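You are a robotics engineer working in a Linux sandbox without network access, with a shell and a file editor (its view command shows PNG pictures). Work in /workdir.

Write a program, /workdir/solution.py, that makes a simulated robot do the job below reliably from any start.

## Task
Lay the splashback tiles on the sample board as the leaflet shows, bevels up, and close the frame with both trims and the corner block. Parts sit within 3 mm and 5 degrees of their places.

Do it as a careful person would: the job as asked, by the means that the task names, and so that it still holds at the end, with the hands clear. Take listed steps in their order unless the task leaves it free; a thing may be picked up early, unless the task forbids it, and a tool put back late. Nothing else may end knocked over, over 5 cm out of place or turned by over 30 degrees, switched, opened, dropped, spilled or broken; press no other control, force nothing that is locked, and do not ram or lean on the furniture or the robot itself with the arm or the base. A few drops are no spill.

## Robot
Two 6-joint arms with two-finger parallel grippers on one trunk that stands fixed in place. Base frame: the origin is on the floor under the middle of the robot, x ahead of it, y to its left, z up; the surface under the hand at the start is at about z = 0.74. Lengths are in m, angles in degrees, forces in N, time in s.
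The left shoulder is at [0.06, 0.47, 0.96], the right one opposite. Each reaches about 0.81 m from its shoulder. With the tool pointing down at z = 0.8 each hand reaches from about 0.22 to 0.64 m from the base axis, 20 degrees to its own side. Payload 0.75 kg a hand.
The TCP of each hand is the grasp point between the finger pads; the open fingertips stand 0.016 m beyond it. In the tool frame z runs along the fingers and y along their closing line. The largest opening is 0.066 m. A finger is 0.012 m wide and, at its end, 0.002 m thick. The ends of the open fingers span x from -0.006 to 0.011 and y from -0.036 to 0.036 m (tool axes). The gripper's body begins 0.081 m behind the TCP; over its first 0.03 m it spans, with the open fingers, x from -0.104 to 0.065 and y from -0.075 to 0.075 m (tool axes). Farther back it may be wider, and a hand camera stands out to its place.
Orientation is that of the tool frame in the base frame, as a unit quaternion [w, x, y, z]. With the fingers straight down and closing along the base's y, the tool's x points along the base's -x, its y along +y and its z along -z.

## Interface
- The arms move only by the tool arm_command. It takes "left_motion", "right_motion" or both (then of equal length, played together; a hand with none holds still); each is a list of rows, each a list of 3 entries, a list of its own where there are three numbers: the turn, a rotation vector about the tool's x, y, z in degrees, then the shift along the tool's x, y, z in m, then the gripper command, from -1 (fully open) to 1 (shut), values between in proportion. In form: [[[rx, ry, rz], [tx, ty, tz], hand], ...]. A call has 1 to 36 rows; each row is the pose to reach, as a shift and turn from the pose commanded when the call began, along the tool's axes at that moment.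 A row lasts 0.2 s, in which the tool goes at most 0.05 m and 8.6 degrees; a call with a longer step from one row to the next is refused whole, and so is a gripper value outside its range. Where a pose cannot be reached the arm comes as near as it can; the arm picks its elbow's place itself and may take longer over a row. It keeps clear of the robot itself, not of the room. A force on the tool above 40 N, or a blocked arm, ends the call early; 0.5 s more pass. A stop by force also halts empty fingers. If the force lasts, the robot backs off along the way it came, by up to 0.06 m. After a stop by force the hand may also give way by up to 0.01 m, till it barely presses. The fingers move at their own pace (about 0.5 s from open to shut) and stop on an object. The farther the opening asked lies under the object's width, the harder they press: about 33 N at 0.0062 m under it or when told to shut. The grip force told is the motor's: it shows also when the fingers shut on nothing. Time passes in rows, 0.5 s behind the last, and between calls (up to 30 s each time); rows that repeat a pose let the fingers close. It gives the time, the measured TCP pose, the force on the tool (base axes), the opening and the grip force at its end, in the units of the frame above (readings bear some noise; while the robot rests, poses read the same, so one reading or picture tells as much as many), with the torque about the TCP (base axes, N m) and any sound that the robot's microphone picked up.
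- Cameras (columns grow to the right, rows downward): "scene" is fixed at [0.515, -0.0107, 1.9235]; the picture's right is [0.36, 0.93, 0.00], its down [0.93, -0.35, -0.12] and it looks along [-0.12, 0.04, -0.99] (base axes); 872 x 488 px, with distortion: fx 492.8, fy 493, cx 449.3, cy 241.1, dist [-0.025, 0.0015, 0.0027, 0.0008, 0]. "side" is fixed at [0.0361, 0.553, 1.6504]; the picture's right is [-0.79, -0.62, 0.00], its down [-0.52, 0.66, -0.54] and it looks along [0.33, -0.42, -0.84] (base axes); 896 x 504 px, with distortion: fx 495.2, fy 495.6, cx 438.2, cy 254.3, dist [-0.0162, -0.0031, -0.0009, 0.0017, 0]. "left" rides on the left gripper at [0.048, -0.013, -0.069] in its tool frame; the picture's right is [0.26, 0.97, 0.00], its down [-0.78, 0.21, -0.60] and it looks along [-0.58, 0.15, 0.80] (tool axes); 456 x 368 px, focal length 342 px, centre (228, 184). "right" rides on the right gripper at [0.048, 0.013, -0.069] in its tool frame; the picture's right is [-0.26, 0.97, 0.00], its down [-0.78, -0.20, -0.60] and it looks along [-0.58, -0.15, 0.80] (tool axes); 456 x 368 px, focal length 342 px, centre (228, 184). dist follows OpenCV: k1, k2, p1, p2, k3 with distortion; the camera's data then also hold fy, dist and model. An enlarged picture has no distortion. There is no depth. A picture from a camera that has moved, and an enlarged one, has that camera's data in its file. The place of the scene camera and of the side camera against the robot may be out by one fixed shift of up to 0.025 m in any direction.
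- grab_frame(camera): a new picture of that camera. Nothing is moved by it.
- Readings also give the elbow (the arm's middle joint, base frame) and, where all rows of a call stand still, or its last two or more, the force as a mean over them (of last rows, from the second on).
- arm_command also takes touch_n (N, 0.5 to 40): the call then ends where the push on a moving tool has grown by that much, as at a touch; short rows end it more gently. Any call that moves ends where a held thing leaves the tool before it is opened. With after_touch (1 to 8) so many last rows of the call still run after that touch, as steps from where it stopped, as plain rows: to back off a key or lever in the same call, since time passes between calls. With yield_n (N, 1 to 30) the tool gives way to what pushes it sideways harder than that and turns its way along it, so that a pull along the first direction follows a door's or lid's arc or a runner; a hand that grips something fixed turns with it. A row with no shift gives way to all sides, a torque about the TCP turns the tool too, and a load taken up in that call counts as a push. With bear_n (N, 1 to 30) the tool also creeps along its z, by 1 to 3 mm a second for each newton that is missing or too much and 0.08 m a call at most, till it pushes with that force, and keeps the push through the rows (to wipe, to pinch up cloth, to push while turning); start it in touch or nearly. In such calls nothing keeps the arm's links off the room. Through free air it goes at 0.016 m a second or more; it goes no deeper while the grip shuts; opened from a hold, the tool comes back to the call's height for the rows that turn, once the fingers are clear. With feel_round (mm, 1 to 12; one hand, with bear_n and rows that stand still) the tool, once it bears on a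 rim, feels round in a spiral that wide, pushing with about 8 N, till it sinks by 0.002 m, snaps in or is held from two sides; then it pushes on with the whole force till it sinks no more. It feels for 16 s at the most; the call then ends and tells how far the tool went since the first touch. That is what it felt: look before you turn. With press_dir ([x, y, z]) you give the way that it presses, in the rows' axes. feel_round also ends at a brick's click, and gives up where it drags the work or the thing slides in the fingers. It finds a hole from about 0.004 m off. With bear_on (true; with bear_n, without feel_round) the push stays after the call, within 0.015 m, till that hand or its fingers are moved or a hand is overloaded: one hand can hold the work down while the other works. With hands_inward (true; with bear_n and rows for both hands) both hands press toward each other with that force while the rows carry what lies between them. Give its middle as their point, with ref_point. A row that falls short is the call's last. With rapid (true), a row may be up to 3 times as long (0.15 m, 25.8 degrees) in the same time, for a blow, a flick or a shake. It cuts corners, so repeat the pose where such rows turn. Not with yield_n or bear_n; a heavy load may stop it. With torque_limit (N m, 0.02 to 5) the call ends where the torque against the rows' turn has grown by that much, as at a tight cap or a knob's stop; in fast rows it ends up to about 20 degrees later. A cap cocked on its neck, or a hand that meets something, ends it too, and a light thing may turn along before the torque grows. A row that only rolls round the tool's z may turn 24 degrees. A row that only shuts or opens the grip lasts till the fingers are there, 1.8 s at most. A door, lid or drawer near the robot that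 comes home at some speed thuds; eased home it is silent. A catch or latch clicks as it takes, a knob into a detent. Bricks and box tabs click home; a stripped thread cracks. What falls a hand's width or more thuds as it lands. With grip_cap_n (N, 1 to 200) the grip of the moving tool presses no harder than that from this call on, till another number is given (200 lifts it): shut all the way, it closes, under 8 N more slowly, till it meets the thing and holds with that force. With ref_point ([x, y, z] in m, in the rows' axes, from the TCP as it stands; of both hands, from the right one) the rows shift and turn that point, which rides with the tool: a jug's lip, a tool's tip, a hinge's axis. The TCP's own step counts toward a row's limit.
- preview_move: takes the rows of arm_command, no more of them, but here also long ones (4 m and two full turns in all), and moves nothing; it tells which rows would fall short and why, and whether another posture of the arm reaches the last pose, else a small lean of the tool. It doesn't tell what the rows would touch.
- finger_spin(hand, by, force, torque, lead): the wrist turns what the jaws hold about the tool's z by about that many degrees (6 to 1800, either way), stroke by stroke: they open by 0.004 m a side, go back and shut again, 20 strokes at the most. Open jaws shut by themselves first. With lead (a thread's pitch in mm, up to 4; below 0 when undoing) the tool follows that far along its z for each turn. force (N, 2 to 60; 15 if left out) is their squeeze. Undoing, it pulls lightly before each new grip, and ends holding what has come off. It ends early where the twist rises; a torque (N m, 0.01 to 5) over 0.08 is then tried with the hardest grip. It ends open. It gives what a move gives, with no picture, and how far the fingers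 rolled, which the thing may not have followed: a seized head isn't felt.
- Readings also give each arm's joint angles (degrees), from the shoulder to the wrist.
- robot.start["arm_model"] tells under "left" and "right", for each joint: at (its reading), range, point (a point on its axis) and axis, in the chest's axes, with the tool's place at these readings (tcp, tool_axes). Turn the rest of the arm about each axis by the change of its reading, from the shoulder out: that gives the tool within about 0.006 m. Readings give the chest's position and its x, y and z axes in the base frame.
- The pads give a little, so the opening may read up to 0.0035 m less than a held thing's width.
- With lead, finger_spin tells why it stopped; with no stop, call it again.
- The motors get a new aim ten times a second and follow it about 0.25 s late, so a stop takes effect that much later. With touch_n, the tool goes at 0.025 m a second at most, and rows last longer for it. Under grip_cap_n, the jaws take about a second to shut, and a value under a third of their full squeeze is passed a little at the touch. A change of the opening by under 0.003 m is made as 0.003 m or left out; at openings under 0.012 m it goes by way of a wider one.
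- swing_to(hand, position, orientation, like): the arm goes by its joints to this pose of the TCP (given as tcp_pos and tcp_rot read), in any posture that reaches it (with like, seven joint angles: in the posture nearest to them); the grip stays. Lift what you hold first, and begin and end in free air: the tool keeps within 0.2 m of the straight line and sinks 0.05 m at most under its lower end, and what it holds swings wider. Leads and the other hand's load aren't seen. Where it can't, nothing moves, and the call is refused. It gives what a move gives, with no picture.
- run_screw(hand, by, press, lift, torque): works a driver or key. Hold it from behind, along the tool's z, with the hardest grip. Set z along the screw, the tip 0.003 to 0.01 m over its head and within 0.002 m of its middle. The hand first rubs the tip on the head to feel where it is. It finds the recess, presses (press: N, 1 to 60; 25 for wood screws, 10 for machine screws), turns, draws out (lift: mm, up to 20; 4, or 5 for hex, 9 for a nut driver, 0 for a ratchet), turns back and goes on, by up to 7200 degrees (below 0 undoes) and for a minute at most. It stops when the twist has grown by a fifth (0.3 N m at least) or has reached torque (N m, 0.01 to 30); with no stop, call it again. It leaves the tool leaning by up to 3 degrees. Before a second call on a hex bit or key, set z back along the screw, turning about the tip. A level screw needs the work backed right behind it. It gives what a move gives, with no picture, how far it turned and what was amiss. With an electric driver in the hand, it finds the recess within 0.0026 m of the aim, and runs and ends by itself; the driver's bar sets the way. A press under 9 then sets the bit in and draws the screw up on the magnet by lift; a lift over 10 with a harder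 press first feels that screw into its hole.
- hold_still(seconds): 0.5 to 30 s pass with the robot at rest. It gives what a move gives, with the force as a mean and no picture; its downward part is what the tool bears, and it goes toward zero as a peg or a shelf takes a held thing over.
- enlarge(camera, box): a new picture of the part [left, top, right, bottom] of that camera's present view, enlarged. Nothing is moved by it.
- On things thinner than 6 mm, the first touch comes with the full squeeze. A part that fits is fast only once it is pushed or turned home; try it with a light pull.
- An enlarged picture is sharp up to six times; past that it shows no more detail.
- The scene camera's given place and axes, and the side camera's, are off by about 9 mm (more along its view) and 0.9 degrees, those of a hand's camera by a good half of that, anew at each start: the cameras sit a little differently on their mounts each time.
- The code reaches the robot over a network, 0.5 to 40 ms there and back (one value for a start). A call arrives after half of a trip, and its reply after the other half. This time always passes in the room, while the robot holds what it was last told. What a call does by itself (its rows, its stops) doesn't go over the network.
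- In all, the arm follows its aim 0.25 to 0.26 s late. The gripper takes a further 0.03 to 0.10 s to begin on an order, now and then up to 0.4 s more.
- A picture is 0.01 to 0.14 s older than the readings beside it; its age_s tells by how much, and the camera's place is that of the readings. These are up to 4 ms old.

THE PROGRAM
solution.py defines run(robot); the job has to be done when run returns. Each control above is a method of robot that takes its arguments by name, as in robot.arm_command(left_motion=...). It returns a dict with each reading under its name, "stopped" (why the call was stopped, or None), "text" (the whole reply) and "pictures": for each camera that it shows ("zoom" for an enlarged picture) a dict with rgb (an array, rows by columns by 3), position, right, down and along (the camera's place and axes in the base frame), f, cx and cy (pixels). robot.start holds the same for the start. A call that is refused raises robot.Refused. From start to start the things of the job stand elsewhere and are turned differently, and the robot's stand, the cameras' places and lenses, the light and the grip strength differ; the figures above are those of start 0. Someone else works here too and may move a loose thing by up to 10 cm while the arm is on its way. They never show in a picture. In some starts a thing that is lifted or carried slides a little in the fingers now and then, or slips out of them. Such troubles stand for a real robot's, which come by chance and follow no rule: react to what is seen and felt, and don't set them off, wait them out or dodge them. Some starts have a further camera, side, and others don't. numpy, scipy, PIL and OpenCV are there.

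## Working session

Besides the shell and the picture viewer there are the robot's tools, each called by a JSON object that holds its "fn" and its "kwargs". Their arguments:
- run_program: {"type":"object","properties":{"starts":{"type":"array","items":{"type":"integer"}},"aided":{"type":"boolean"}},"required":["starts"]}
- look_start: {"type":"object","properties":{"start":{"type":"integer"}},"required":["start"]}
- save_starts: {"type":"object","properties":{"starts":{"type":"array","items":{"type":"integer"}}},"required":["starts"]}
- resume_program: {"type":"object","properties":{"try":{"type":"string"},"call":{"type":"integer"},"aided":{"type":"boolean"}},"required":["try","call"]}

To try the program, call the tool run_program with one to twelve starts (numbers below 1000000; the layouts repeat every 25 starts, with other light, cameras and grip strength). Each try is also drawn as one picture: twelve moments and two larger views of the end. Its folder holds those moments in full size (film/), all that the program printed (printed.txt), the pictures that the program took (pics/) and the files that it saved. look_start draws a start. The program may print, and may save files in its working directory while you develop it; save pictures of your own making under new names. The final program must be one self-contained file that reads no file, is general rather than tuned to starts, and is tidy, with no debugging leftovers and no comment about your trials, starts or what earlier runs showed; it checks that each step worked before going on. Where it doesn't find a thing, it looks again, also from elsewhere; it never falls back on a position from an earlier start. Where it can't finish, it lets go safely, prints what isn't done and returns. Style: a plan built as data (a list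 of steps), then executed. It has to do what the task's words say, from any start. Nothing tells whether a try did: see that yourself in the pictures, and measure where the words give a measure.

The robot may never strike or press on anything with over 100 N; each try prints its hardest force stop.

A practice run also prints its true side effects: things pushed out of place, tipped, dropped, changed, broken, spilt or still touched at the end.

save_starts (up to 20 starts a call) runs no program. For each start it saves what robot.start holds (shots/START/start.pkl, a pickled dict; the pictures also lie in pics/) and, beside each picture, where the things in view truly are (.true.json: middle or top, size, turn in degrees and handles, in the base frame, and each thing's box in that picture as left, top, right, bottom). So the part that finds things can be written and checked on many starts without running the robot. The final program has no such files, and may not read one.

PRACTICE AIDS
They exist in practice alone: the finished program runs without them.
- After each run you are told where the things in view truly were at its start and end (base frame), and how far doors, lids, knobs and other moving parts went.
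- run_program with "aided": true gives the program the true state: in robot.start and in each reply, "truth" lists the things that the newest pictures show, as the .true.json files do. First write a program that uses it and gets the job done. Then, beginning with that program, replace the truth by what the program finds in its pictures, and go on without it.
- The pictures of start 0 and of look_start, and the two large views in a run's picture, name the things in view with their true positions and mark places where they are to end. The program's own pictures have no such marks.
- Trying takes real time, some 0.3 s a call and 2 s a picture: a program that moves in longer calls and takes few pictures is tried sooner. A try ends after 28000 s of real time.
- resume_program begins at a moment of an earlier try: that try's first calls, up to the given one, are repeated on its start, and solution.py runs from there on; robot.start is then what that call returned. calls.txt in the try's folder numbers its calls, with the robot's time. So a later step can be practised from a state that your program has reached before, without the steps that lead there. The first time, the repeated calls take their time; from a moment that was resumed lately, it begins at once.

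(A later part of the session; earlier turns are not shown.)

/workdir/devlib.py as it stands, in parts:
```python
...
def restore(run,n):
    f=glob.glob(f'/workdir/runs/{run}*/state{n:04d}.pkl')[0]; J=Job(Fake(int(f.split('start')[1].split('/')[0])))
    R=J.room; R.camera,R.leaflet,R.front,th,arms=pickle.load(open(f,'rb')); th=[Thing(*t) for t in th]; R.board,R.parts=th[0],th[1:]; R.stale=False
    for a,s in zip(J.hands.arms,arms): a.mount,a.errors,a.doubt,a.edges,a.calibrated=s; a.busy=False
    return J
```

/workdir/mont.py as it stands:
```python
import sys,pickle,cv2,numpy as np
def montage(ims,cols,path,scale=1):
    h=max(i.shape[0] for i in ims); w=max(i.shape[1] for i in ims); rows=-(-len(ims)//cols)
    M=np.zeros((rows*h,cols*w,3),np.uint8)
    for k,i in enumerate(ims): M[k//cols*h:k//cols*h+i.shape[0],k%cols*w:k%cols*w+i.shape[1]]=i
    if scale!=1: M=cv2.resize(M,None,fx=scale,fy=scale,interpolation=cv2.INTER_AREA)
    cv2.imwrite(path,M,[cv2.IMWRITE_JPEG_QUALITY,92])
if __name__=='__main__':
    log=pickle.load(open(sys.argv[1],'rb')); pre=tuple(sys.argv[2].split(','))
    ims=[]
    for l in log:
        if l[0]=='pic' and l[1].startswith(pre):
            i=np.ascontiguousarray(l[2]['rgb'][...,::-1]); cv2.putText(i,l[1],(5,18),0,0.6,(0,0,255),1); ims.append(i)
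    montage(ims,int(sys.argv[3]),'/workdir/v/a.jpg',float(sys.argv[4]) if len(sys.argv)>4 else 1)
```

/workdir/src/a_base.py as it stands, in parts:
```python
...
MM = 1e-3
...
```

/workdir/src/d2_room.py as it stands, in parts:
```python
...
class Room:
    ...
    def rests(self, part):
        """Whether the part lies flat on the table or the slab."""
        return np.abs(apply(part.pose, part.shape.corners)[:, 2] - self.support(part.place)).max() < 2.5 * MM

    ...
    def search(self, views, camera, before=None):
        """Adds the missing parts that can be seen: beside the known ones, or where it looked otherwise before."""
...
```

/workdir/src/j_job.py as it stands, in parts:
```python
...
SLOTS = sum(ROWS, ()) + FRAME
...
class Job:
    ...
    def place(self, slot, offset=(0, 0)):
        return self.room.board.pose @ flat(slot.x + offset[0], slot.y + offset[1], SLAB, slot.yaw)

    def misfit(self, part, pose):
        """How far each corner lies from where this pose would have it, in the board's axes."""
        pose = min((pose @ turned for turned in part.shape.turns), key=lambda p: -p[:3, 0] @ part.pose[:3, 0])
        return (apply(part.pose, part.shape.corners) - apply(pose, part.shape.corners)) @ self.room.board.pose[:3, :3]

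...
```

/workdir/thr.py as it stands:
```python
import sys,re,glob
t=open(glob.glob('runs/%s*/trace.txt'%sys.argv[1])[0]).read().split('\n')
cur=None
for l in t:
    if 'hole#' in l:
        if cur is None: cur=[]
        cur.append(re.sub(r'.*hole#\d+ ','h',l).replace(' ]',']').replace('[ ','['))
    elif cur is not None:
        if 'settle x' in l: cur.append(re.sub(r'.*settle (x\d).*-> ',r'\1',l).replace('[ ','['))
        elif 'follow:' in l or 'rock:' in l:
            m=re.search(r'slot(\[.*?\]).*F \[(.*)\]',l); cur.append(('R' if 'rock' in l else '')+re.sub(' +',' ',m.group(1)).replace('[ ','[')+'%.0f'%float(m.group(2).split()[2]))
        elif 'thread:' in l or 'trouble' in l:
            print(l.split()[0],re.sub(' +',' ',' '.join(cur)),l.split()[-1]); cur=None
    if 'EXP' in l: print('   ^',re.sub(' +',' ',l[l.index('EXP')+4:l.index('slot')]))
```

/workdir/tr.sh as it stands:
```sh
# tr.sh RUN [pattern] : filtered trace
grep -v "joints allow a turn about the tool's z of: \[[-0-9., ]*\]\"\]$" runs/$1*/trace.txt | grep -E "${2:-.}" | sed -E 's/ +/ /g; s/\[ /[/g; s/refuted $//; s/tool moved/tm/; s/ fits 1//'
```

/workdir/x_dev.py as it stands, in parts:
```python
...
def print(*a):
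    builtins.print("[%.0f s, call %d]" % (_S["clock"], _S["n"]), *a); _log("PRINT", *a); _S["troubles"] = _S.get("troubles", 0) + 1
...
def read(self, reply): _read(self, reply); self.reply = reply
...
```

```bash
cd /workdir && bash tr.sh 024_start110 | awk '$1>1245 && $1<1285' | cut -c1-330; echo ....;  bash tr.sh 024_start110 | awk '$1>1500 && $1<1580' | cut -c1-400 | grep -E "survey|BEAR|bear|PRINT|thread|look" | head -30
```

```text
1251.1 741 survey: pics to #167; 17 parts, missing []; laid: 0:1.1,1.1/0.0 1:1.2,1.3/-0.0 2:1.0,-0.3/-0.2 3:1.5,0.7/-0.1 4:1.5,1.3/0.0 5:1.5,1.6/-0.0 6:1.0,0.7/-0.2 7:1.9,0.5/0.0 8:1.7,0.8/0.3 9:1.4,0.5/-0.4 10:0.7,0.7/0.1 11:-11.7,-0.9/0.1 13:1.0,-3.2/1.3
1251.1 741 PUSH left grey tile shift [16.9 1.7 0. ] tilt 25 cost 0.2 expect slot[1.2 0.7 -0. ] max 1.2
1256.4 743 look#168 True share 0.96 of 598 tm [0.2 -0.3 0.1] [-0. -0.1 -0. ] 
1257.9 744 set_fingers: asked 0.0 width 0.0 force 25.5
1257.9 744 settle x0 [-0.2 -0.1] -> [-0.2 -0.1]
1259.5 745 glide: miss [-2.2 1.5 -1.6] rot [0.3 0.3 -0.3] F [-0.2 1.6 1.5]
1259.5 745 descend: miss [-2.2 1.5 -1.6] rot [0.3 0.3 -0.3] F [-0.2 1.6 1.5]
1261.1 746 glide: miss [-18. -5.6 -5.8] rot [1.2 1.5 -0.8] F [-18.2 15.3 7.4]
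1262.9 748 TEXT ['stopped in row 1 (left hand): the force on the tool passed its limit at 40 N (the readings are from after the stop); the commanded pose is now the measured one']
1262.9 748 !! trouble in push the left arm was stopped: stopped in row 1 (left hand): the force on the tool passed its limit at 40 N (the readings are from after the stop); the commanded pose is now the measured one
1262.9 748 PRINT Trouble: the left arm was stopped: stopped in row 1 (left hand): the force on the tool passed its limit at 40 N (the readings are from after the stop); the commanded pose is now the measured one.
1262.9 748 LET_GO 
1264.2 749 glide: miss [-0.4 1. -0.2] rot [0.2 0.3 -0. ] F [0.4 -2.7 -3.7]
1271.5 762 survey: pics to #177; 17 parts, missing []; laid: 0:1.1,0.7/-0.1 1:1.2,1.3/0.0 2:1.1,-0.3/-0.1 3:1.5,0.7/-0.1 4:1.5,1.3/0.0 5:1.5,1.5/-0.0 6:1.0,0.4/-0.2 7:1.9,0.6/-0.0 8:1.7,0.8/0.3 9:1.4,0.3/-0.3 10:0.6,0.7/0.2 11:-11.7,-1.0/0.0 13:1.0,-3.2/1.4
1271.5 762 PUSH left grey tile shift [16.9 1.8 0. ] tilt 25 cost 0.2 expect slot[1.2 0.7 -0. ] max 1.2
1277.9 764 look#178 True share 0.94 of 600 tm [0. -0. 0.] [0. -0. -0.] 
1279.8 765 set_fingers: asked 0.0 width 0.0 force 26.1
1279.8 765 settle x0 [-1.3 -1.3] -> [-1.3 -1.3]
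1281.3 766 glide: miss [-0.9 0.1 -0.6] rot [0.3 0.2 -0.1] F [0. -1. 2.6]
1281.3 766 descend: miss [-0.9 0.1 -0.6] rot [0.3 0.2 -0.1] F [0. -1. 2.6]
1282.8 767 glide: miss [-2.3 -1.3 -0.3] rot [0. 0.1 0. ] F [-6.2 8.4 2.7]
1283.5 768 settle x1 [3.1] -> [0.]
1284.7 769 glide: miss [0.4 0.2 2.3] rot [-0.2 0.1 0.2] F [6.8 -8.7 -5.1]
....
1500.7 902 look#221 True share 0.98 of 574 tm [0.1 -0.6 -0.4] [0.2 0. -0. ] 
1507.7 907 bear_on: height 0.0
1519.1 911 look#222 True share 0.97 of 135 tm [-0.3 0.1 0.8] [-0. -0.1 0. ] short trim [116. 15.] [118. 17.] vs guess [0.2 -0.1 -0. -0. -0. -0.1] b(65.6 -461.3 -0.0 | 0.0 -0.0 -26.4) 
1529.2 918 look#223 True share 0.95 of 257 tm [-0.5 0.3 -0.7] [0. -0. -0.] short trim [60. 9.] [70. 9.] vs guess [-0.5 0.1 -0.7 0.2 -0.4 -0.1] b(-102.5 -306.9 38.0 | 0.1 -0.3 -0.2) slot[-3. -1.1 26.4] max 26.9 
1530.3 920 look#224 True share 0.96 of 247 tm [-0.1 0. 0.2] [-0. 0.1 -0. ] short trim [63. 6.] [70. 8.] vs guess [-0.1 -0.1 0.3 0.1 -0.1 -0. ] b(-100.3 -305.2 29.5 | 0.0 -0.1 0.1) slot[-0.8 0.6 17.9] max 18.0 
1537.7 931 look#227 True share 0.97 of 178 tm [-0.2 0. 0.3] [0. -0. 0.] short trim [63. 8.] [64. 9.] vs guess [0.1 -0.1 1. 0. -1.2 -0.1] b(-99.9 -305.4 16.3 | 0.3 -0.7 0.0) slot[-0.4 0.4 4.7] max 6.0 
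1537.7 931 thread: drop 5.0 True
1545.2 936 survey: pics to #228; 17 parts, missing []; laid: 0:1.1,0.8/-0.1 1:1.2,1.3/0.0 2:1.1,-0.3/-0.1 3:1.5,0.7/-0.1 4:1.5,1.3/-0.0 5:1.5,1.7/0.0 6:1.0,-0.6/-0.2 7:1.8,0.4/-0.1 8:1.9,0.8/0.1 9:1.2,0.0/-0.2 10:0.6,1.0/0.3 11:1.4,0.8/0.1 12:1.4,1.0/-0.6 13:0.9,1.2/-1.1 14:-0.3,-0.0/0.7 15:0.1,-0.5/-0.0 16:-0.2,0.3/-0.1
1545.2 936 BEAR_ON right at [524.2 -148.6 780.7] shift [0. 0. 0.] tilt 0
1553.2 938 look#229 True share 0.98 of 445 tm [0.6 0. -0.6] [-0. 0.1 0.1] 
1559.8 942 bear_on: height -0.0
1559.8 942 BEAR_ON right at [636.7 -147.8 780. ] shift [0. 0. 0.] tilt 25
1561.9 944 look#230 True share 0.98 of 482 tm [0.3 0.3 -0.2] [-0. -0.1 -0.2] 
1568.7 948 bear_on: height -1.1
1574.5 959 survey: pics to #239; 17 parts, missing []; laid: 0:1.1,1.1/-0.0 1:1.2,1.3/0.0 2:1.1,-0.3/-0.1 3:1.5,0.7/-0.1 4:1.5,1.3/0.0 5:1.5,1.8/0.0 6:-0.3,0.5/1.7 7:1.9,0.6/-0.1 8:1.9,0.8/0.1 9:1.2,-0.2/-0.0 10:0.7,1.0/0.2 11:1.5,0.5/0.0 12:1.4,0.9/-0.6 13:0.9,1.4/-0.9 14:-0.3,-0.1/0.7 15:0.1,-0.5/-0.0 16:-0.2,0.4/-0.1
1574.5 959 PRINT Trouble: no half tile can be reached.
1574.5 968 survey: pics to #248; 17 parts, missing []; laid: 0:1.1,0.6/-0.1 1:1.1,1.3/-0.0 2:1.1,-0.3/-0.1 3:1.5,0.7/-0.1 4:1.5,1.3/0.0 5:1.5,1.5/-0.0 6:-0.2,0.0/0.6 7:1.9,0.5/-0.1 8:1.9,0.8/0.1 9:1.3,-0.2/-0.0 10:0.6,1.0/0.2 11:1.5,0.5/0.0 12:1.4,1.0/-0.5 13:0.9,1.4/-1.0 14:-0.3,-0.1/0.6 15:0.1,-0.5/-0.0 16:-0.2,0.4/-0.1
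1574.5 968 PRINT Trouble: no half tile can be reached.
1574.5 977 survey: pics to #257; 17 parts, missing []; laid: 0:1.1,1.1/-0.0 1:1.2,1.3/0.0 2:1.1,-0.3/-0.1 3:1.5,0.7/-0.0 4:1.5,1.3/0.0 5:1.5,1.5/0.0 6:-0.2,-0.0/0.5 7:1.9,0.6/-0.1 8:1.9,0.8/0.1 9:1.3,-0.2/-0.1 10:0.6,1.0/0.2 11:1.5,0.5/0.0 12:1.4,0.9/-0.6 13:0.9,1.3/-1.1 14:-0.3,-0.1/0.6 15:0.1,-0.5/-0.0 16:-0.2,0.4/-0.1
1574.5 977 PRINT Trouble: no half tile can be reached.
1574.5 986 survey: pics to #266; 17 parts, missing []; laid: 0:1.1,1.1/-0.1 1:1.2,1.3/0.0 2:1.1,-0.3/-0.1 3:1.5,0.7/-0.1 4:1.5,1.3/0.0 5:1.5,1.5/-0.0 6:-0.2,0.0/0.5 7:1.9,0.6/-0.1 8:1.9,0.8/0.1 9:1.3,-0.2/-0.1 10:0.7,1.0/0.2 11:1.5,0.5/0.1 12:1.4,1.0/-0.5 13:0.9,1.4/-0.9 14:-0.3,-0.1/0.6 15:0.1,-0.5/-0.0 16:-0.2,0.4/-0.1
1574.5 986 PRINT Trouble: no half tile can be reached.
1574.5 995 survey: pics to #275; 17 parts, missing []; laid: 0:1.2,1.1/-0.0 1:1.1,1.3/-0.1 2:1.1,-0.3/-0.1 3:1.5,0.7/-0.1 4:1.5,1.3/0.0 5:1.5,1.5/0.0 6:-0.2,0.0/0.5 7:1.9,0.6/-0.1 8:1.9,0.8/0.1 9:1.2,-0.2/-0.1 10:0.6,0.9/0.3 11:1.5,0.5/0.0 12:1.4,1.0/-0.5 13:0.9,1.3/-1.2 14:-0.3,-0.1/0.6 15:0.1,-0.5/-0.0 16:-0.2,0.4/-0.1
```

```bash
cd /workdir && cat > t32.py <<'E'
from devlib import *
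for n in (936,959,968):
    J=restore('024_start110',n)
    for k in (6,13,16):
        s=SLOTS[k]; p=min((p for p in J.room.parts if p.kind==s.kind),key=lambda p:np.linalg.norm(p.place-J.place(s)[:3,3]))
        print(n,k,(J.misfit(p,J.place(s))/MM).round(1).tolist(),J.room.rests(p))
E
python3 t32.py; cat t31.py
```

```text
936 6 [[0.9, -0.5, -0.0], [0.9, -0.6, -0.0], [1.0, -0.6, -0.0], [1.0, -0.5, -0.0]] True
936 13 [[0.4, 1.7, -0.0], [0.4, 0.8, -0.0], [1.3, 0.8, -0.0], [1.3, 1.7, -0.0]] True
936 16 [[-0.2, 0.4, -0.0], [-0.2, 0.2, -0.0], [-0.2, 0.2, -0.0], [-0.2, 0.4, -0.0]] True
959 6 [[0.6, -0.2, 8.4], [-0.3, 1.2, -0.8], [-1.2, 1.1, 1.9], [-0.3, -0.3, 11.2]] False
959 13 [[0.5, 1.8, -0.0], [0.5, 1.0, -0.0], [1.3, 1.0, -0.0], [1.3, 1.8, -0.0]] True
959 16 [[-0.2, 0.5, -0.0], [-0.2, 0.2, -0.0], [-0.2, 0.2, -0.0], [-0.2, 0.5, -0.0]] True
968 6 [[0.2, -0.2, 8.4], [-0.7, 0.3, -0.8], [-0.7, 0.2, 1.8], [0.2, -0.3, 11.1]] False
968 13 [[0.4, 1.8, -0.0], [0.4, 0.9, -0.0], [1.3, 0.9, -0.0], [1.3, 1.8, -0.0]] True
968 16 [[-0.2, 0.5, -0.0], [-0.2, 0.2, -0.0], [-0.2, 0.2, -0.0], [-0.2, 0.5, -0.0]] True
# close-up of slots in the last survey (or at call n): t31.py RUN n slot...
from show import *
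import sys
run=sys.argv[1]; L=load(run); n=int(sys.argv[2]) or max(e['n'] for e in L if e['tag']=='survey'); J=restore(run,n); rows=[]
for k in sys.argv[3:]:
    c=J.place(SLOTS[int(k)])[:3,3]+UP*0.008; ims=[]
    for e in L:
        if e['tag']=='survey' and e['n']==n:
            v=view_of(e); p=v.project(e['camera'],c).astype(int)
            if (p>-10).all() and (p<np.array(v.clear.shape[::-1])+10).all():
                r=75; sc=3; pad=lambda im,s:np.pad(im,((100*s,100*s),(100*s,100*s),(0,0)))[(p[1]+100-r)*s:(p[1]+100+r)*s,(p[0]+100-r)*s:(p[0]+100+r)*s]
                ims+=[pad(cv2.resize(v.rgb[...,::-1].astype(np.uint8),None,fx=sc,fy=sc,interpolation=cv2.INTER_CUBIC),sc),pad(overlay(v,e['camera'],J.room.things,2,sc),sc)]
    rows.append(np.hstack((ims+[ims[0]*0])[:3]))
cv2.imwrite('v/a.jpg',np.vstack(rows),[1,90])
```

```bash
cd /workdir && python3 t31.py 024_start110 959 6 14
```

```text
(no output)
```

View /workdir/v/a.jpg

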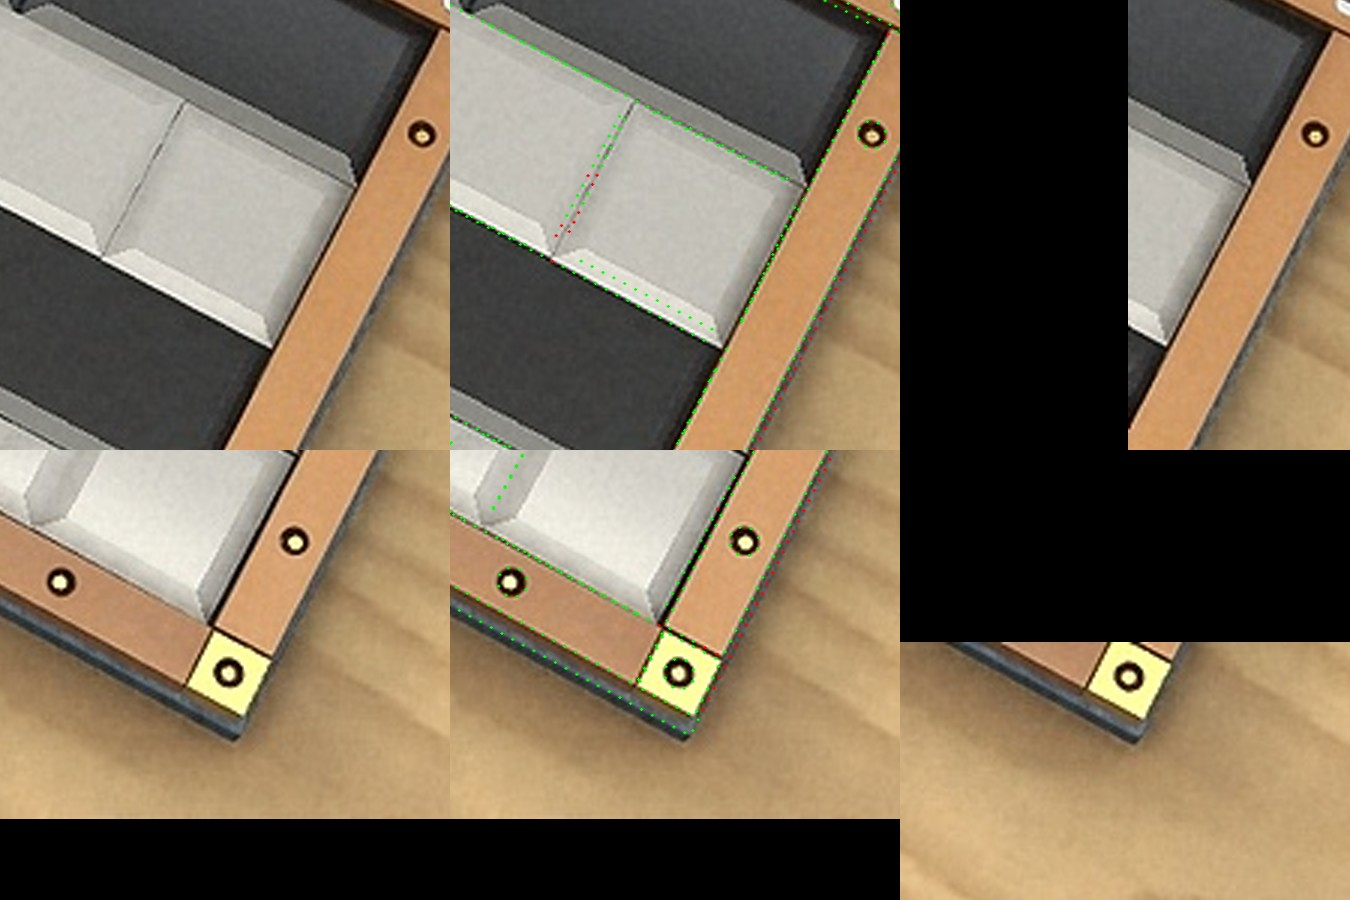

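```bash
cd /workdir && cat > t33.py <<'E'
import glob,re,sys,numpy as np
np.set_printoptions(precision=1,suppress=True,linewidth=170)
rows=[]
for f in sorted(glob.glob('runs/%s*/trace.txt'%sys.argv[1])):
    L=open(f).read().split('\n')
    for i,l in enumerate(L):
        if ' PUSH ' in l:
            sh=np.array(re.search(r'shift \[(.*?)\]',l).group(1).split(),float); a=sh/np.linalg.norm(sh)
            j=next((j for j in range(i,i+12) if 'descend:' in L[j]),None)
            if j is None or 'glide' not in L[j+1]: continue
            g=lambda s,k:np.array(re.search(k+r' \[(.*?)\]',s).group(1).split(),float)
            d,m,F=g(L[j],'miss'),g(L[j+1],'miss'),g(L[j+1],'F')
            rows.append((d[2],d@a,m@a,m[2],np.linalg.norm(F)))
            if m@a<-5 or d[2]<-1.5 or np.linalg.norm(F)>16: print(f[5:18],l[:12],sh,d,m,F)
rows=np.array(rows); print(len(rows)); print(np.percentile(rows,[0,1,5,25,50,75,95,99,100],axis=0))
E
python3 t33.py 024; python3 thr.py 024_start37 | cut -c1-260
```

```text
024_start101/  199.6  110  [28.3  2.3  0. ] [-1.7 -2.  -2.8] [-2.4  1.8  0.5] [-7.7 -7.7  3. ]
024_start101/  434.6  260  [17.3  4.3  0. ] [-1.7 -1.5 -2.3] [-2.6  3.1  0. ] [-8.  -7.5  2.4]
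024_start101/  453.4  271  [-0.3  6.7  0. ] [-2.8 -1.7 -2.5] [ 0.9 -0.4 -0.5] [-7. -6.  2.]
024_start101/  522.9  312  [28.   0.7  0. ] [-2.2 -2.1 -2.3] [-1.6  3.  -0.2] [-6.5 -7.8  2.3]
024_start101/  603.5  361  [ 4.2 16.5  0. ] [-1.3 -0.3 -1.8] [ 0.5 -0.2 -0.7] [-7.8 -2.8  2.7]
024_start101/ 1130.3  700  [-0.2  7.1  0. ] [-1.5 -0.5 -1.7] [-0.  -0.   1.3] [ 0.4  0.2 -4.2]
024_start102/  137.7   74  [15.4  3.   0. ] [-1.3 -0.9 -2.3] [-1.3  2.3  0.4] [-9.6 -9.3  2.1]
024_start102/  219.5  127  [0.7 5.9 0. ] [-3.2  0.  -3.2] [ 0.3 -0.8  0.5] [-6.  -2.4  1.5]
024_start102/  671.5  438  [-0.4  8.1  0. ] [-1.9 -1.7 -2.7] [ 1.1 -0.3 -0.4] [-7.5 -5.7  1.6]
024_start102/  947.2  627  [ 3.3 18.2  0. ] [-1.3 -1.  -1.7] [-0.2 -1.  -0.6] [-8.2 -7.5  2.9]
024_start109/  124.8   74  [26.7  1.3  0. ] [-0.8  1.1 -1.9] [-2.1 -1.9 -0.8] [-10.    7.8   3.1]
024_start109/  144.1   86  [0.4 5.4 0. ] [ 0.2 -1.2 -1.4] [-1.1 -2.   3. ] [11.5 -9.9 -6.3]
024_start109/  235.4  137  [39.1  0.2  0. ] [-0.6  0.3 -1.9] [-1.6  1.3 -0.7] [-9.  -8.   2.1]
024_start109/  296.1  173  [0.3 7.6 0. ] [-2.3  0.1 -2.8] [ 1.  -0.6 -1.4] [-9.8 -7.5  2.9]
024_start109/  558.2  360  [-0.2  6.2  0. ] [ 1.5 -1.9  0.7] [ 0.1 -2.1  1.5] [ 11.6 -10.   -5.3]
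024_start109/  604.2  388  [25.1  2.8  0. ] [-1.3  0.1 -2.2] [-2.9 -3.8  0. ] [-8.9  7.5  2.3]
024_start109/  716.3  454  [39.  -4.2  0. ] [1.4 0.7 0.6] [-9.9  1.3 -3.6] [-16.4 -13.6   5.4]
024_start109/  823.7  520  [-0.1  7.7  0. ] [-1.6  0.2 -2.8] [-1.2 -1.6 -2. ] [-9.8 -6.2  2.2]
024_start109/  926.1  596  [0.7 5.  0. ] [-2.4 -0.7 -3.3] [-1.1  0.2 -0.5] [-10.   -4.3   2.1]
024_start109/ 1426.2  919  [14.   3.3  0. ] [-0.9  1.8 -2.5] [-2.2 -1.4 -1.9] [-6.1  8.6  1.8]
024_start110/  146.9   81  [0.1 6.2 0. ] [-1.4 -1.4 -1.2] [-0.5 -1.2  3. ] [ 11.7 -11.3  -6. ]
024_start110/  536.2  320  [-0.3  6.1  0. ] [-0.9 -0.2 -2.1] [-0.6 -1.2 -1.1] [-9.6 -7.9  2.6]
024_start110/  628.3  371  [16.   4.2  0. ] [-1.6 -1.7 -2.9] [-1.9  2.4  0.1] [-8.5 -7.7  2.1]
024_start110/  905.2  544  [-0.7  5.2  0. ] [-1.5 -1.2 -3.1] [ 0.9  0.2 -0.2] [-3.1 -2.4  2.7]
024_start110/ 1251.1  741  [16.9  1.7  0. ] [-2.2  1.5 -1.6] [-18.   -5.6  -5.8] [-18.2  15.3   7.4]
024_start110/ 1341.3  803  [24.5  3.   0. ] [ 0.4 -0.3 -1.6] [-2.   1.6 -0.3] [-6.2 -8.1  2.3]
024_start116/  151.6   82  [0.2 5.2 0. ] [-2.1 -0.4 -2.6] [-0.2 -0.1 -0.8] [-9.7 -6.3  1.2]
024_start116/  311.0  178  [18.8  3.1  0. ] [-3.9 -2.4 -3.2] [-1.4  2.  -0.5] [-7.7 -4.7  2.2]
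024_start116/  327.9  189  [0.6 6.4 0. ] [-0.  0. -2.] [ 1.3 -0.8  0.4] [ 1.  -0.4 -4.6]
024_start116/  569.2  344  [ 2.7 16.3  0. ] [-2.3  0.4 -1.7] [ 0.4 -1.7 -1.1] [-8.3 -1.1  2.4]
024_start116/  604.3  365  [-0.2  5.6  0. ] [-2.1  0.1 -2.5] [2.2 0.7 1.9] [ 3.8  0.  -4.4]
024_start116/  771.5  466  [-0.1  7.6  0. ] [-2.1 -0.3 -2.3] [ 1.9 -0.7  2.9] [-0.1 -1.2 -3.8]
024_start37/t  121.7   74  [0.3 6.  0. ] [ 0.4 -1.  -0.2] [ 3.  -2.4  1.4] [  9.6 -12.4  -3.8]
024_start37/t  172.0  102  [20.9  1.2  0. ] [-1.4  0.  -1.8] [-1.8 -0.5 -1.2] [-6.   9.4  1.9]
024_start37/t  712.1  457  [-0.5  7.7  0. ] [-1.9  0.2 -2.6] [ 0.2 -0.8 -0.6] [-6.3 -7.   1.4]
024_start37/t  953.5  617  [5.9 0.1 0. ] [-1.7 -0.6 -1.9] [-1.8 -0.4 -1.3] [-2.4 -6.2  1.9]
024_start37/t 1081.8  694  [14.1  1.7  0. ] [-1.6  1.9  1. ] [-5.4  0.4 -1.5] [-3.2 -6.7  1.7]
214
[[ -3.3  -4.2 -18.5  -5.8   4. ]
 [ -3.2  -2.   -5.2  -2.6   4.3]
 [ -2.5  -1.6  -3.3  -2.    5.9]
 [ -1.1  -0.8  -2.4  -1.    8. ]
 [ -0.3  -0.3  -1.6  -0.5  10.1]
 [  0.3   0.3  -0.9   0.1  11.8]
 [  0.9   1.   -0.1   1.5  13.8]
 [  1.1   1.9   0.1   2.9  17.2]
 [  1.1   2.1   1.1   3.   24.9]]
1357.9 hNone h[0.5 0.2] x1[0.3 -0.6 0.7 -0.6] [0.8 -0.4 12.9]12 [0.9 -0.3 12.8]15 False
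1367.8 hNone h[0.2 -0.8] x5[1.6 0.7 -0.3 0.7] [2.1 -0.6 13.7]13 [2. -0.8 13.6]14 False
1374.8 hNone h[-0.2 0.5] x1[0.3 -0.6 0.1 -0.6] [0.8 -2.3 13.4]11 [0.9 -2.5 13.3]14 False
1383.5 hNone h[0.2 0.] x3[-0. -0.5 -0. -0.5] [-1.7 0.6 7.6]3 [-0.8 -0.2 6. ]-4 [-0.8 0.1 5.6]-1 False
1389.7 hNone hNone x0[-0.6 -0.3 -0. -0.3] [1.4 -0.7 12.9]10 [0.7 0.2 11.4]2 False
1396.8 h[1. 0.] hNone x1[0.7 -0.5 -0.2 -0.5] [-1.3 0.5 9.7]4 [-0.7 -0.7 6.3]-4 [-0.7 -0.6 6.3]-2 False
1406.6 h[0. -0.2] hNone x5[-0.3 -0.2 -0.5 -0.2] [0.6 -2.6 13.9]13 [0.5 -2.7 13.9]15 False
1413.2 h[0.2 -0.5] hNone x1[0.3 -0.2 -0.5 -0.2] [0.4 0.6 13.4]9 [0.3 0.5 13.2]14 False
1463.1 hNone h[-1. -0.5] x1[-0.2 0.7 -0.2 0.7] [-1.4 0.6 8.6]3 [-0.9 -0.3 7. ]2 [-1.2 0.1 6.8]-1 True
1526.9 hNone hNone x2[0. -0.4 0. 0.3] [0.1 -0.8 9. ]2 [0.6 0.7 7. ]1 R[1.1 0.4 4.8]4 [0.9 0.5 4.1]-4 [1. 0.5 4.2]-2 True
```

```bash
cd /workdir && bash tr.sh 024_start37 | awk '$1>1325 && $1<1466' | grep -vE "glide|survey" | cut -c1-250
```

```text
1328.1 817 look#221 True share 0.96 of 261 tm [-0. 0.1 0. ] [-0. -0. 0.] 
1329.6 818 set_fingers: asked 0.0 width 0.0 force 25.7
1329.6 818 settle x0 [1.2 -0.3] -> [1.2 -0.3]
1336.1 821 bear_on: height -0.6
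1340.8 824 CARRY left long trim [279.8 130.3 740. ] cost 3.2 tilt 12 off 0 spots 4
1345.8 826 look#223 True share 0.97 of 571 tm [-0.1 -0.1 0.1] [0. 0. -0.] long trim [130. 11.] [130. 11.] vs guess [0.2 0.4 -0. 0. 0. -0. ] b(-237.3 -58.4 -0.0 | 0.0 0.0 -99.4) slot[-30.3 90.5 -11.6] max 93.8 
1345.8 826 TAKE 
1347.4 828 settle x0 [-0.5 2. ] -> [-0.5 2. ]
1348.8 829 descend: miss [-1. 0. -1.4] rot [0. 0.2 0. ] F [-4.1 3.8 3. ]
1349.9 830 set_fingers: asked 7.0 width 14.9 force 24.8
1349.9 830 take: width 14.9 miss [-0.3 -0.7 -1.4] rot [0.1 -0. 0.2] F [-3.7 4.4 2. ]
1349.9 830 PUT 
1352.8 831 follow: slot[-0.3 1.1 25. ] max 25.7 b(-207.3 -147.8 36.6 | -0.0 0.3 -90.0) F [-4.1 6.9 0.4]
1352.8 832 look#224 True share 0.93 of 165 tm [-0.3 0.2 -0.3] [-0. 0. 0.] long trim [46. 0.] [51. 0.] vs guess [-0.5 -0. 0.3 -0.3 0.1 -0.1] b(-207.8 -147.8 36.9 | -0.2 0.0 -90.1) slot[-0.8 1.1 25.3] max 25.4 
1353.9 833 follow: slot[2.3 -2.1 18.7] max 20.4 b(-204.7 -151.0 30.3 | 0.5 -0.6 -90.0) F [-2.9 3.6 1.2]
1353.9 834 look#225 True share 0.96 of 159 tm [0.2 -0.2 -0.1] [-0. 0. -0.] long trim [45. 0.] [50. 0.] vs guess [-0. -0.7 -0.1 -0.2 0.1 -0.2] b(-204.5 -151.7 30.2 | 0.6 -0.8 -90.1) slot[2.5 -2.8 18.6] max 20.8 
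1353.9 835 hole#226 None
1353.9 836 hole#227 [0.5 0.2]
1353.9 836 refine: slot[2.6 -2.8 18.6] max 20.8
1354.8 837 settle x1 [1.4 -0.9 1.4 -0.9] -> [0.3 -0.6 0.7 -0.6]
1356.3 838 follow: slot[0.8 -0.4 12.9] max 13.2 b(-206.2 -149.3 24.5 | 0.0 -0.1 -89.9) F [-3.6 6.6 12.1]
1357.9 839 follow: slot[0.9 -0.3 12.8] max 13.0 b(-206.1 -149.2 24.4 | -0.1 -0.1 -89.8) F [-3.3 7.2 14.9]
1357.9 839 thread: drop 6.5 False
1359.4 840 follow: slot[1.2 -0.7 28.8] max 29.8 b(-205.8 -149.6 40.4 | 0.3 -0.4 -89.8) F [4.1 -7.4 -3.8]
1359.4 841 look#228 True share 0.92 of 170 tm [0. -0.1 -0. ] [0. 0. 0.] long trim [45. 0.] [52. 0.] vs guess [-0.2 -0.3 -0.1 -1.2 0. -0. ] b(-205.9 -149.9 40.3 | 0.3 -1.6 -89.8) slot[1.1 -1. 28.7] max 32.9 
1360.7 842 follow: slot[1.6 -0.2 17.5] max 19.1 b(-205.4 -149.1 29.1 | 0.1 -0.6 -89.9) F [-3.6 5.6 1.7]
1360.7 843 look#229 True fits 3 share 0.91 of 158 tm [-0.1 -0. -0. ] [-0. 0. 0.] long trim [45. 0.] [53. 0.] vs guess [-0.4 -0.4 0.3 -0.1 0.1 -0. ] b(-205.6 -149.5 29.4 | -0.0 -0.7 -89.9) slot[1.4 -0.6 17.8] max 19.6 
1360.7 844 hole#230 None
1360.7 845 hole#231 [0.2 -0.8]
1360.7 845 refine: slot[1. -0.5 17.8] max 19.6
1364.8 850 settle x5 [0.1 1.1 -0.1 1.1] -> [1.6 0.7 -0.3 0.7]
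1366.3 851 follow: slot[2.1 -0.6 13.7] max 13.9 b(-204.9 -149.5 25.3 | 0.3 -0.1 -90.3) F [-4.8 7.6 12.8]
1367.8 852 follow: slot[2. -0.8 13.6] max 13.9 b(-205.0 -149.7 25.2 | 0.2 -0.1 -90.3) F [-2. 3.5 13.7]
1367.8 852 thread: drop 6.5 False
1369.4 853 follow: slot[1.5 -0.6 27. ] max 27.4 b(-205.5 -149.5 38.6 | 0.2 -0.1 -90.0) F [2.7 -5.3 -3.7]
1369.4 854 look#232 True fits 3 share 0.86 of 173 tm [0.2 -0. 0. ] [-0. -0. -0.] long trim [46. 0.] [58. 0.] vs guess [-0.1 -0.4 0. -1.1 0. -0. ] b(-204.9 -149.9 38.7 | 0.3 -1.2 -89.8) slot[2.1 -1. 27.1] max 30.3 
1370.6 855 follow: slot[3.7 -3.7 20.1] max 22.5 b(-203.3 -152.6 31.7 | 0.5 -0.9 -90.0) F [-4. 7.4 1.2]
1370.6 856 look#233 True fits 3 share 0.89 of 162 tm [-0. 0. -0.1] [0. 0. -0.] long trim [45. 0.] [56. 0.] vs guess [-0.3 -0.3 0. -0.4 0.1 -0.1] b(-203.4 -152.9 31.8 | 0.5 -1.3 -90.1) slot[3.6 -4. 20.2] max 23.5 
1370.6 857 hole#234 None
1370.6 858 hole#235 [-0.2 0.5]
1370.6 858 refine: slot[3.8 -3.5 20.2] max 23.5
1371.8 859 settle x1 [2.3 -0. 2.4 -0. ] -> [0.3 -0.6 0.1 -0.6]
1373.3 860 follow: slot[0.8 -2.3 13.4] max 14.9 b(-206.2 -151.2 25.0 | -0.0 -0.6 -90.1) F [-0.9 1.3 11.2]
1374.8 861 follow: slot[0.9 -2.5 13.3] max 15.1 b(-206.1 -151.4 24.9 | -0.2 -0.7 -90.0) F [-0.8 2.3 14.3]
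1374.8 861 thread: drop 6.5 False
1376.3 862 follow: slot[0.3 -0.3 29.8] max 30.6 b(-206.7 -149.2 41.4 | 0.1 -0.3 -90.1) F [2.7 -4.9 -4.3]
1376.3 863 look#236 True fits 3 share 0.87 of 175 tm [0. 0. 0.1] [-0. 0. -0.] long trim [46. 0.] [59. 0.] vs guess [-0.3 -0.2 0.1 -1.1 0. -0.2] b(-206.9 -149.4 41.5 | 0.2 -1.4 -90.3) slot[0.1 -0.5 29.9] max 33.6 
1377.5 864 follow: slot[2.5 -1. 20. ] max 22.1 b(-204.5 -149.9 31.6 | 0.3 -0.8 -89.7) F [-3.2 5.5 1. ]
1377.5 865 look#237 True fits 3 share 0.88 of 161 tm [-0. -0.1 -0.1] [0. 0. 0.] long trim [47. 0.] [60. 0.] vs guess [-0.3 -0.4 -0.2 0.7 0.1 -0. ] b(-204.5 -150.3 31.4 | 0.2 -0.1 -89.6) slot[2.5 -1.4 19.8] max 20.1 
1377.5 866 hole#238 None
1377.5 867 hole#239 [0.2 0. ]
1377.5 867 refine: slot[2.5 -1.3 19.8] max 20.1
1380.1 870 settle x3 [0.3 -0. 1.9 -0. ] -> [-0. -0.5 -0. -0.5]
1381.7 871 follow: slot[-1.7 0.6 7.6] max 10.6 b(-208.7 -148.3 19.2 | -0.4 1.2 -90.3) F [-1.6 3.4 2.8]
1382.6 872 follow: slot[-0.8 -0.2 6. ] max 7.1 b(-207.8 -149.1 17.6 | 0.1 0.4 -90.0) F [3.8 -7.1 -4.2]
1383.5 873 follow: slot[-0.8 0.1 5.6] max 6.5 b(-207.8 -148.8 17.2 | 0.2 0.3 -90.1) F [-1.6 2.2 -0.9]
1383.5 874 look#240 True share 0.94 of 133 tm [0.2 0. 0. ] [0. -0. -0.] long trim [59. 0.] [63. 0.] vs guess [-0.1 -0. 0.2 -3.5 -0. -0.1] b(-207.6 -148.9 17.5 | 0.2 -3.1 -90.2) slot[-0.6 0. 5.9] max 14.0 
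1383.5 874 thread: drop 6.5 False
1385.4 875 follow: slot[-0.2 1.3 26.1] max 26.7 b(-207.2 -147.6 37.7 | 0.0 0.2 -90.0) F [-3.8 7.1 0.3]
1385.4 876 look#241 True share 0.97 of 165 tm [-0.1 -0. 0.2] [-0.1 -0. 0. ] long trim [59. 0.] [63. 0.] vs guess [-0.4 0.1 -0. -0.3 0.1 -0.1] b(-207.3 -147.5 37.7 | -0.0 -0.0 -90.0) slot[-0.3 1.4 26.1] max 26.1 
1386.4 877 follow: slot[2. -2.2 18.5] max 19.8 b(-205.0 -151.1 30.1 | 0.4 -0.5 -89.9) F [-3.7 6. 1.7]
1386.4 878 look#242 True share 0.93 of 158 tm [0. 0.1 -0.1] [-0. 0. 0.] long trim [57. 0.] [62. 0.] vs guess [-0.2 -0.1 -0. -0. 0. -0.1] b(-205.0 -151.2 30.0 | 0.4 -0.5 -89.9) slot[2. -2.3 18.4] max 19.8 
1386.4 879 hole#243 None
1386.4 880 hole#244 None
1386.4 880 refine: slot[2. -2.1 18.4] max 19.8
1386.4 880 settle x0 [-0.6 -0.3 -0. -0.3] -> [-0.6 -0.3 -0. -0.3]
1388.2 881 follow: slot[1.4 -0.7 12.9] max 13.1 b(-205.6 -149.6 24.5 | 0.2 -0.1 -89.8) F [-2.4 5.7 10.5]
1389.7 882 follow: slot[0.7 0.2 11.4] max 12.0 b(-206.3 -148.7 23.0 | -0.1 0.2 -89.8) F [-2.4 2.4 2.5]
1389.7 882 thread: drop 6.5 False
1391.4 883 follow: slot[0.2 -1.7 27.2] max 27.6 b(-206.8 -150.6 38.8 | 0.1 -0.2 -90.2) F [4.5 -8.3 -4.3]
1391.4 884 look#245 True share 0.97 of 162 tm [-0. -0. 0.1] [-0. 0. -0.] long trim [55. 0.] [57. 0.] vs guess [-0.2 -0.6 0.1 -3.5 0. -0.1] b(-206.8 -151.1 38.9 | 0.0 -3.7 -90.2) slot[0.2 -2.2 27.3] max 36.9 
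1392.5 885 follow: slot[1.6 -1. 20.3] max 21.7 b(-205.4 -149.9 31.9 | 0.2 -0.5 -90.1) F [-2.5 6.9 1.4]
1392.5 886 look#246 True share 0.97 of 150 tm [-0.1 0.1 -0.1] [-0. -0. 0.] long trim [55. 0.] [58. 0.] vs guess [-0.3 -0.1 -0.2 0.2 0.1 0. ] b(-205.5 -150.1 31.7 | 0.1 -0.3 -90.1) slot[1.5 -1.2 20.1] max 20.9 
1392.5 887 hole#247 [1. 0.]
1392.5 888 hole#248 None
1392.5 888 refine: slot[1.5 -1.9 20.1] max 20.9
1393.4 889 settle x1 [1.4 0.6 1.2 0.6] -> [0.7 -0.5 -0.2 -0.5]
1395.0 890 follow: slot[-1.3 0.5 9.7] max 11.7 b(-208.3 -148.4 21.3 | -0.4 0.8 -90.2) F [-1.6 2.7 3.8]
1395.9 891 follow: slot[-0.7 -0.7 6.3] max 6.7 b(-207.7 -149.6 17.9 | 0.2 -0.2 -90.0) F [4.5 -8.5 -3.8]
1396.8 892 follow: slot[-0.7 -0.6 6.3] max 6.8 b(-207.7 -149.5 17.9 | 0.3 -0.2 -90.0) F [-0.5 -0.8 -1.8]
1396.8 893 look#249 True share 0.93 of 118 tm [0.2 -0. -0.1] [0. -0. -0.] long trim [50. 0.] [52. 0.] vs guess [-0.1 -0.3 0.6 -3. -0.1 -0.1] b(-207.6 -149.8 18.5 | 0.4 -3.2 -90.1) slot[-0.6 -0.9 6.9] max 15.2 
1396.8 893 thread: drop 6.5 False
1398.7 894 follow: slot[0.2 1.7 26.2] max 26.5 b(-206.8 -147.2 37.8 | -0.1 0.1 -90.0) F [-3.6 7.6 0.9]
1398.7 895 look#250 True share 0.97 of 143 tm [-0.3 0. 0. ] [-0. 0. 0.] long trim [50. 0.] [53. 0.] vs guess [-0.7 -0.2 0. 0.2 0.1 -0.1] b(-207.1 -147.4 37.8 | -0.2 0.3 -89.9) slot[-0.1 1.5 26.2] max 27.0 
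1399.7 896 follow: slot[1.3 -4.5 18.4] max 20.0 b(-205.7 -153.4 30.0 | 0.2 -0.6 -89.7) F [-3.4 7.9 1.1]
1399.7 897 look#251 True share 0.97 of 133 tm [0.1 -0.1 0.1] [-0. -0. 0.] long trim [50. 0.] [52. 0.] vs guess [-0.1 -0.5 -0.1 0.3 0.1 -0. ] b(-205.5 -153.9 29.9 | 0.2 -0.3 -89.6) slot[1.5 -5. 18.3] max 19.0 
1399.7 898 hole#252 [0. -0.2]
1399.7 899 hole#253 None
1399.7 899 refine: slot[1.4 -4.6 18.3] max 19.0
1403.5 904 settle x5 [-0.5 -0.7 1.3 -0.7] -> [-0.3 -0.2 -0.5 -0.2]
1405.1 905 follow: slot[0.6 -2.6 13.9] max 15.5 b(-206.4 -151.5 25.5 | 0.2 0.6 -90.0) F [-4.6 7.5 13.4]
1406.6 906 follow: slot[0.5 -2.7 13.9] max 15.8 b(-206.5 -151.6 25.5 | 0.1 0.7 -90.0) F [0.6 0.9 14.7]
1406.6 906 thread: drop 6.5 False
1408.1 907 follow: slot[-0.3 -1.4 28.6] max 29.3 b(-207.3 -150.3 40.2 | 0.3 0.3 -90.1) F [4.6 -9. -2.6]
1408.1 908 look#254 True share 0.96 of 144 tm [-0.1 0.1 -0. ] [0. 0. 0.] long trim [47. 0.] [49. 0.] vs guess [-0.4 0.1 0.4 -2.8 0. -0.1] b(-207.4 -150.3 40.6 | 0.3 -2.5 -90.2) slot[-0.4 -1.4 29. ] max 35.6 
1409.2 909 follow: slot[2.3 0.6 19.2] max 21.3 b(-204.7 -148.3 30.8 | 0.3 -0.8 -89.7) F [-4.9 7.4 1.1]
1409.2 910 look#255 True share 0.95 of 123 tm [0.3 -0. -0.1] [0. -0. 0.] long trim [48. 0.] [49. 0.] vs guess [0. -0.2 -0.2 0.2 0. -0. ] b(-204.3 -148.5 30.5 | 0.3 -0.6 -89.7) slot[2.7 0.4 18.9] max 20.4 
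1409.2 911 hole#256 [0.2 -0.5]
1409.2 912 hole#257 None
1409.2 912 refine: slot[2.5 0.3 18.9] max 20.4
1410.1 913 settle x1 [0.5 0.4 2.2 0.4] -> [0.3 -0.2 -0.5 -0.2]
1411.7 914 follow: slot[0.4 0.6 13.4] max 13.7 b(-206.6 -148.3 25.0 | 0.1 0.1 -90.2) F [-2.7 5. 9.2]
1413.2 915 follow: slot[0.3 0.5 13.2] max 13.5 b(-206.7 -148.4 24.8 | 0.1 0.1 -90.3) F [-1.3 3.6 13.8]
1413.2 915 thread: drop 6.5 False
1413.2 915 !! trouble in put the long trim does not go down
1413.2 915 !! trouble in carry the long trim does not go down
1413.2 915 PRINT Trouble: the long trim does not go down.
1413.2 915 LET_GO 
1414.3 916 follow: slot[0.1 -0.7 28.4] max 28.5 b(-206.9 -149.6 40.0 | 0.1 -0.0 -90.1) F [1.3 -0.4 -3.6]
1423.2 918 follow: b(-241.7 52.7 39.4 | 0.2 0.1 59.6) F [-0.5 0. 2.9]
1425.4 919 follow: b(-241.0 51.5 1.2 | -0.2 0.1 59.9) F [0.8 -1.5 2.8]
1426.3 920 set_fingers: asked 23.0 width 22.9 force 0.0
1437.0 923 TEXT ["left hand out of reach, approached as far as the arm can: row 4 (row 4: the arm would meet the robot's body; short by 0.008 m and 7.0 degrees)"]
1437.0 923 !! trouble in park the left arm does not get where it is sent
1437.0 923 PRINT While letting go: the left arm does not get where it is sent.
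1437.8 924 TEXT ["left hand out of reach, approached as far as the arm can: row 1 (row 1: the arm would meet the robot's body; short by 0.038 m and 4.0 degrees)"]
1442.0 939 CARRY left long trim [274.5 241.2 740. ] cost 2.0 tilt 12 off 0 spots 4
1449.9 941 look#270 True share 0.91 of 369 tm [-0.5 0.3 0.6] [0.1 -0.1 -0.1] long trim [130. 11.] [131. 11.] vs guess [-0.3 -0.3 -0. 0. -0. -0. ] b(-242.0 51.8 -0.0 | 0.0 0.0 -120.2) 
1449.9 941 TAKE 
1451.3 943 settle x0 [1.2 -1. ] -> [1.2 -1. ]
1452.7 944 descend: miss [-0.2 -0.4 -0.9] rot [0.1 -0.3 0.3] F [1.9 -0.5 2.8]
1453.8 945 set_fingers: asked 7.0 width 14.9 force 29.0
1453.8 945 take: width 14.9 miss [-0.3 -0.4 -1. ] rot [0.1 -0.3 0.3] F [0.6 0.1 3.7]
1453.8 945 PUT 
1457.8 946 follow: slot[-0.2 1.1 25.7] max 26.4 b(-207.2 -147.8 37.3 | 0.2 0.2 -90.2) F [-2.8 6.1 1.4]
1457.8 947 look#271 True share 0.92 of 164 tm [0. -0.2 -0.5] [0.1 0. 0.1] long trim [46. 0.] [51. 0.] vs guess [-0.2 -0.2 -0. 0. 0.1 -0.1] b(-207.4 -148.0 37.3 | 0.1 0.2 -90.3) slot[-0.4 0.9 25.7] max 26.4 
1458.8 948 follow: slot[2.1 -1.7 20. ] max 21.4 b(-204.9 -150.6 31.6 | 0.7 -0.5 -90.0) F [1.8 -0.7 2.4]
1458.8 949 look#272 True share 0.95 of 164 tm [0.1 -0.1 -0.1] [0. 0. -0.] long trim [47. 0.] [51. 0.] vs guess [-0.1 -0.4 -0.2 0.3 0.1 -0.1] b(-204.8 -150.9 31.4 | 0.6 -0.3 -90.0) slot[2.2 -2. 19.8] max 20.6 
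1458.8 950 hole#273 None
1458.8 951 hole#274 [-1. -0.5]
1458.8 951 refine: slot[2. -0.8 19.8] max 20.6
1459.8 952 settle x1 [0.7 1.5 0.4 1.5] -> [-0.2 0.7 -0.2 0.7]
1461.3 953 follow: slot[-1.4 0.6 8.6] max 10.3 b(-208.4 -148.3 20.2 | -0.0 0.6 -90.1) F [-1.6 3.7 3.1]
1462.2 954 follow: slot[-0.9 -0.3 7. ] max 7.9 b(-207.9 -149.2 18.6 | 0.1 0.4 -90.2) F [-1.2 -0.4 2.4]
1463.1 955 follow: slot[-1.2 0.1 6.8] max 7.9 b(-208.2 -148.8 18.4 | -0.1 0.4 -90.2) F [-1.9 5. -0.8]
1463.1 956 look#275 True share 0.95 of 133 tm [-0. -0.1 -0.1] [0. -0. 0.] long trim [45. 0.] [49. 0.] vs guess [-0.4 -0.3 0.8 -0.7 0.1 -0.1] b(-208.2 -149.2 19.2 | -0.1 -0.3 -90.1) slot[-1.2 -0.3 7.6] max 8.3 
1463.1 956 thread: drop 6.5 True
1464.2 957 set_fingers: asked 23.0 width 22.9 force 0.1
```

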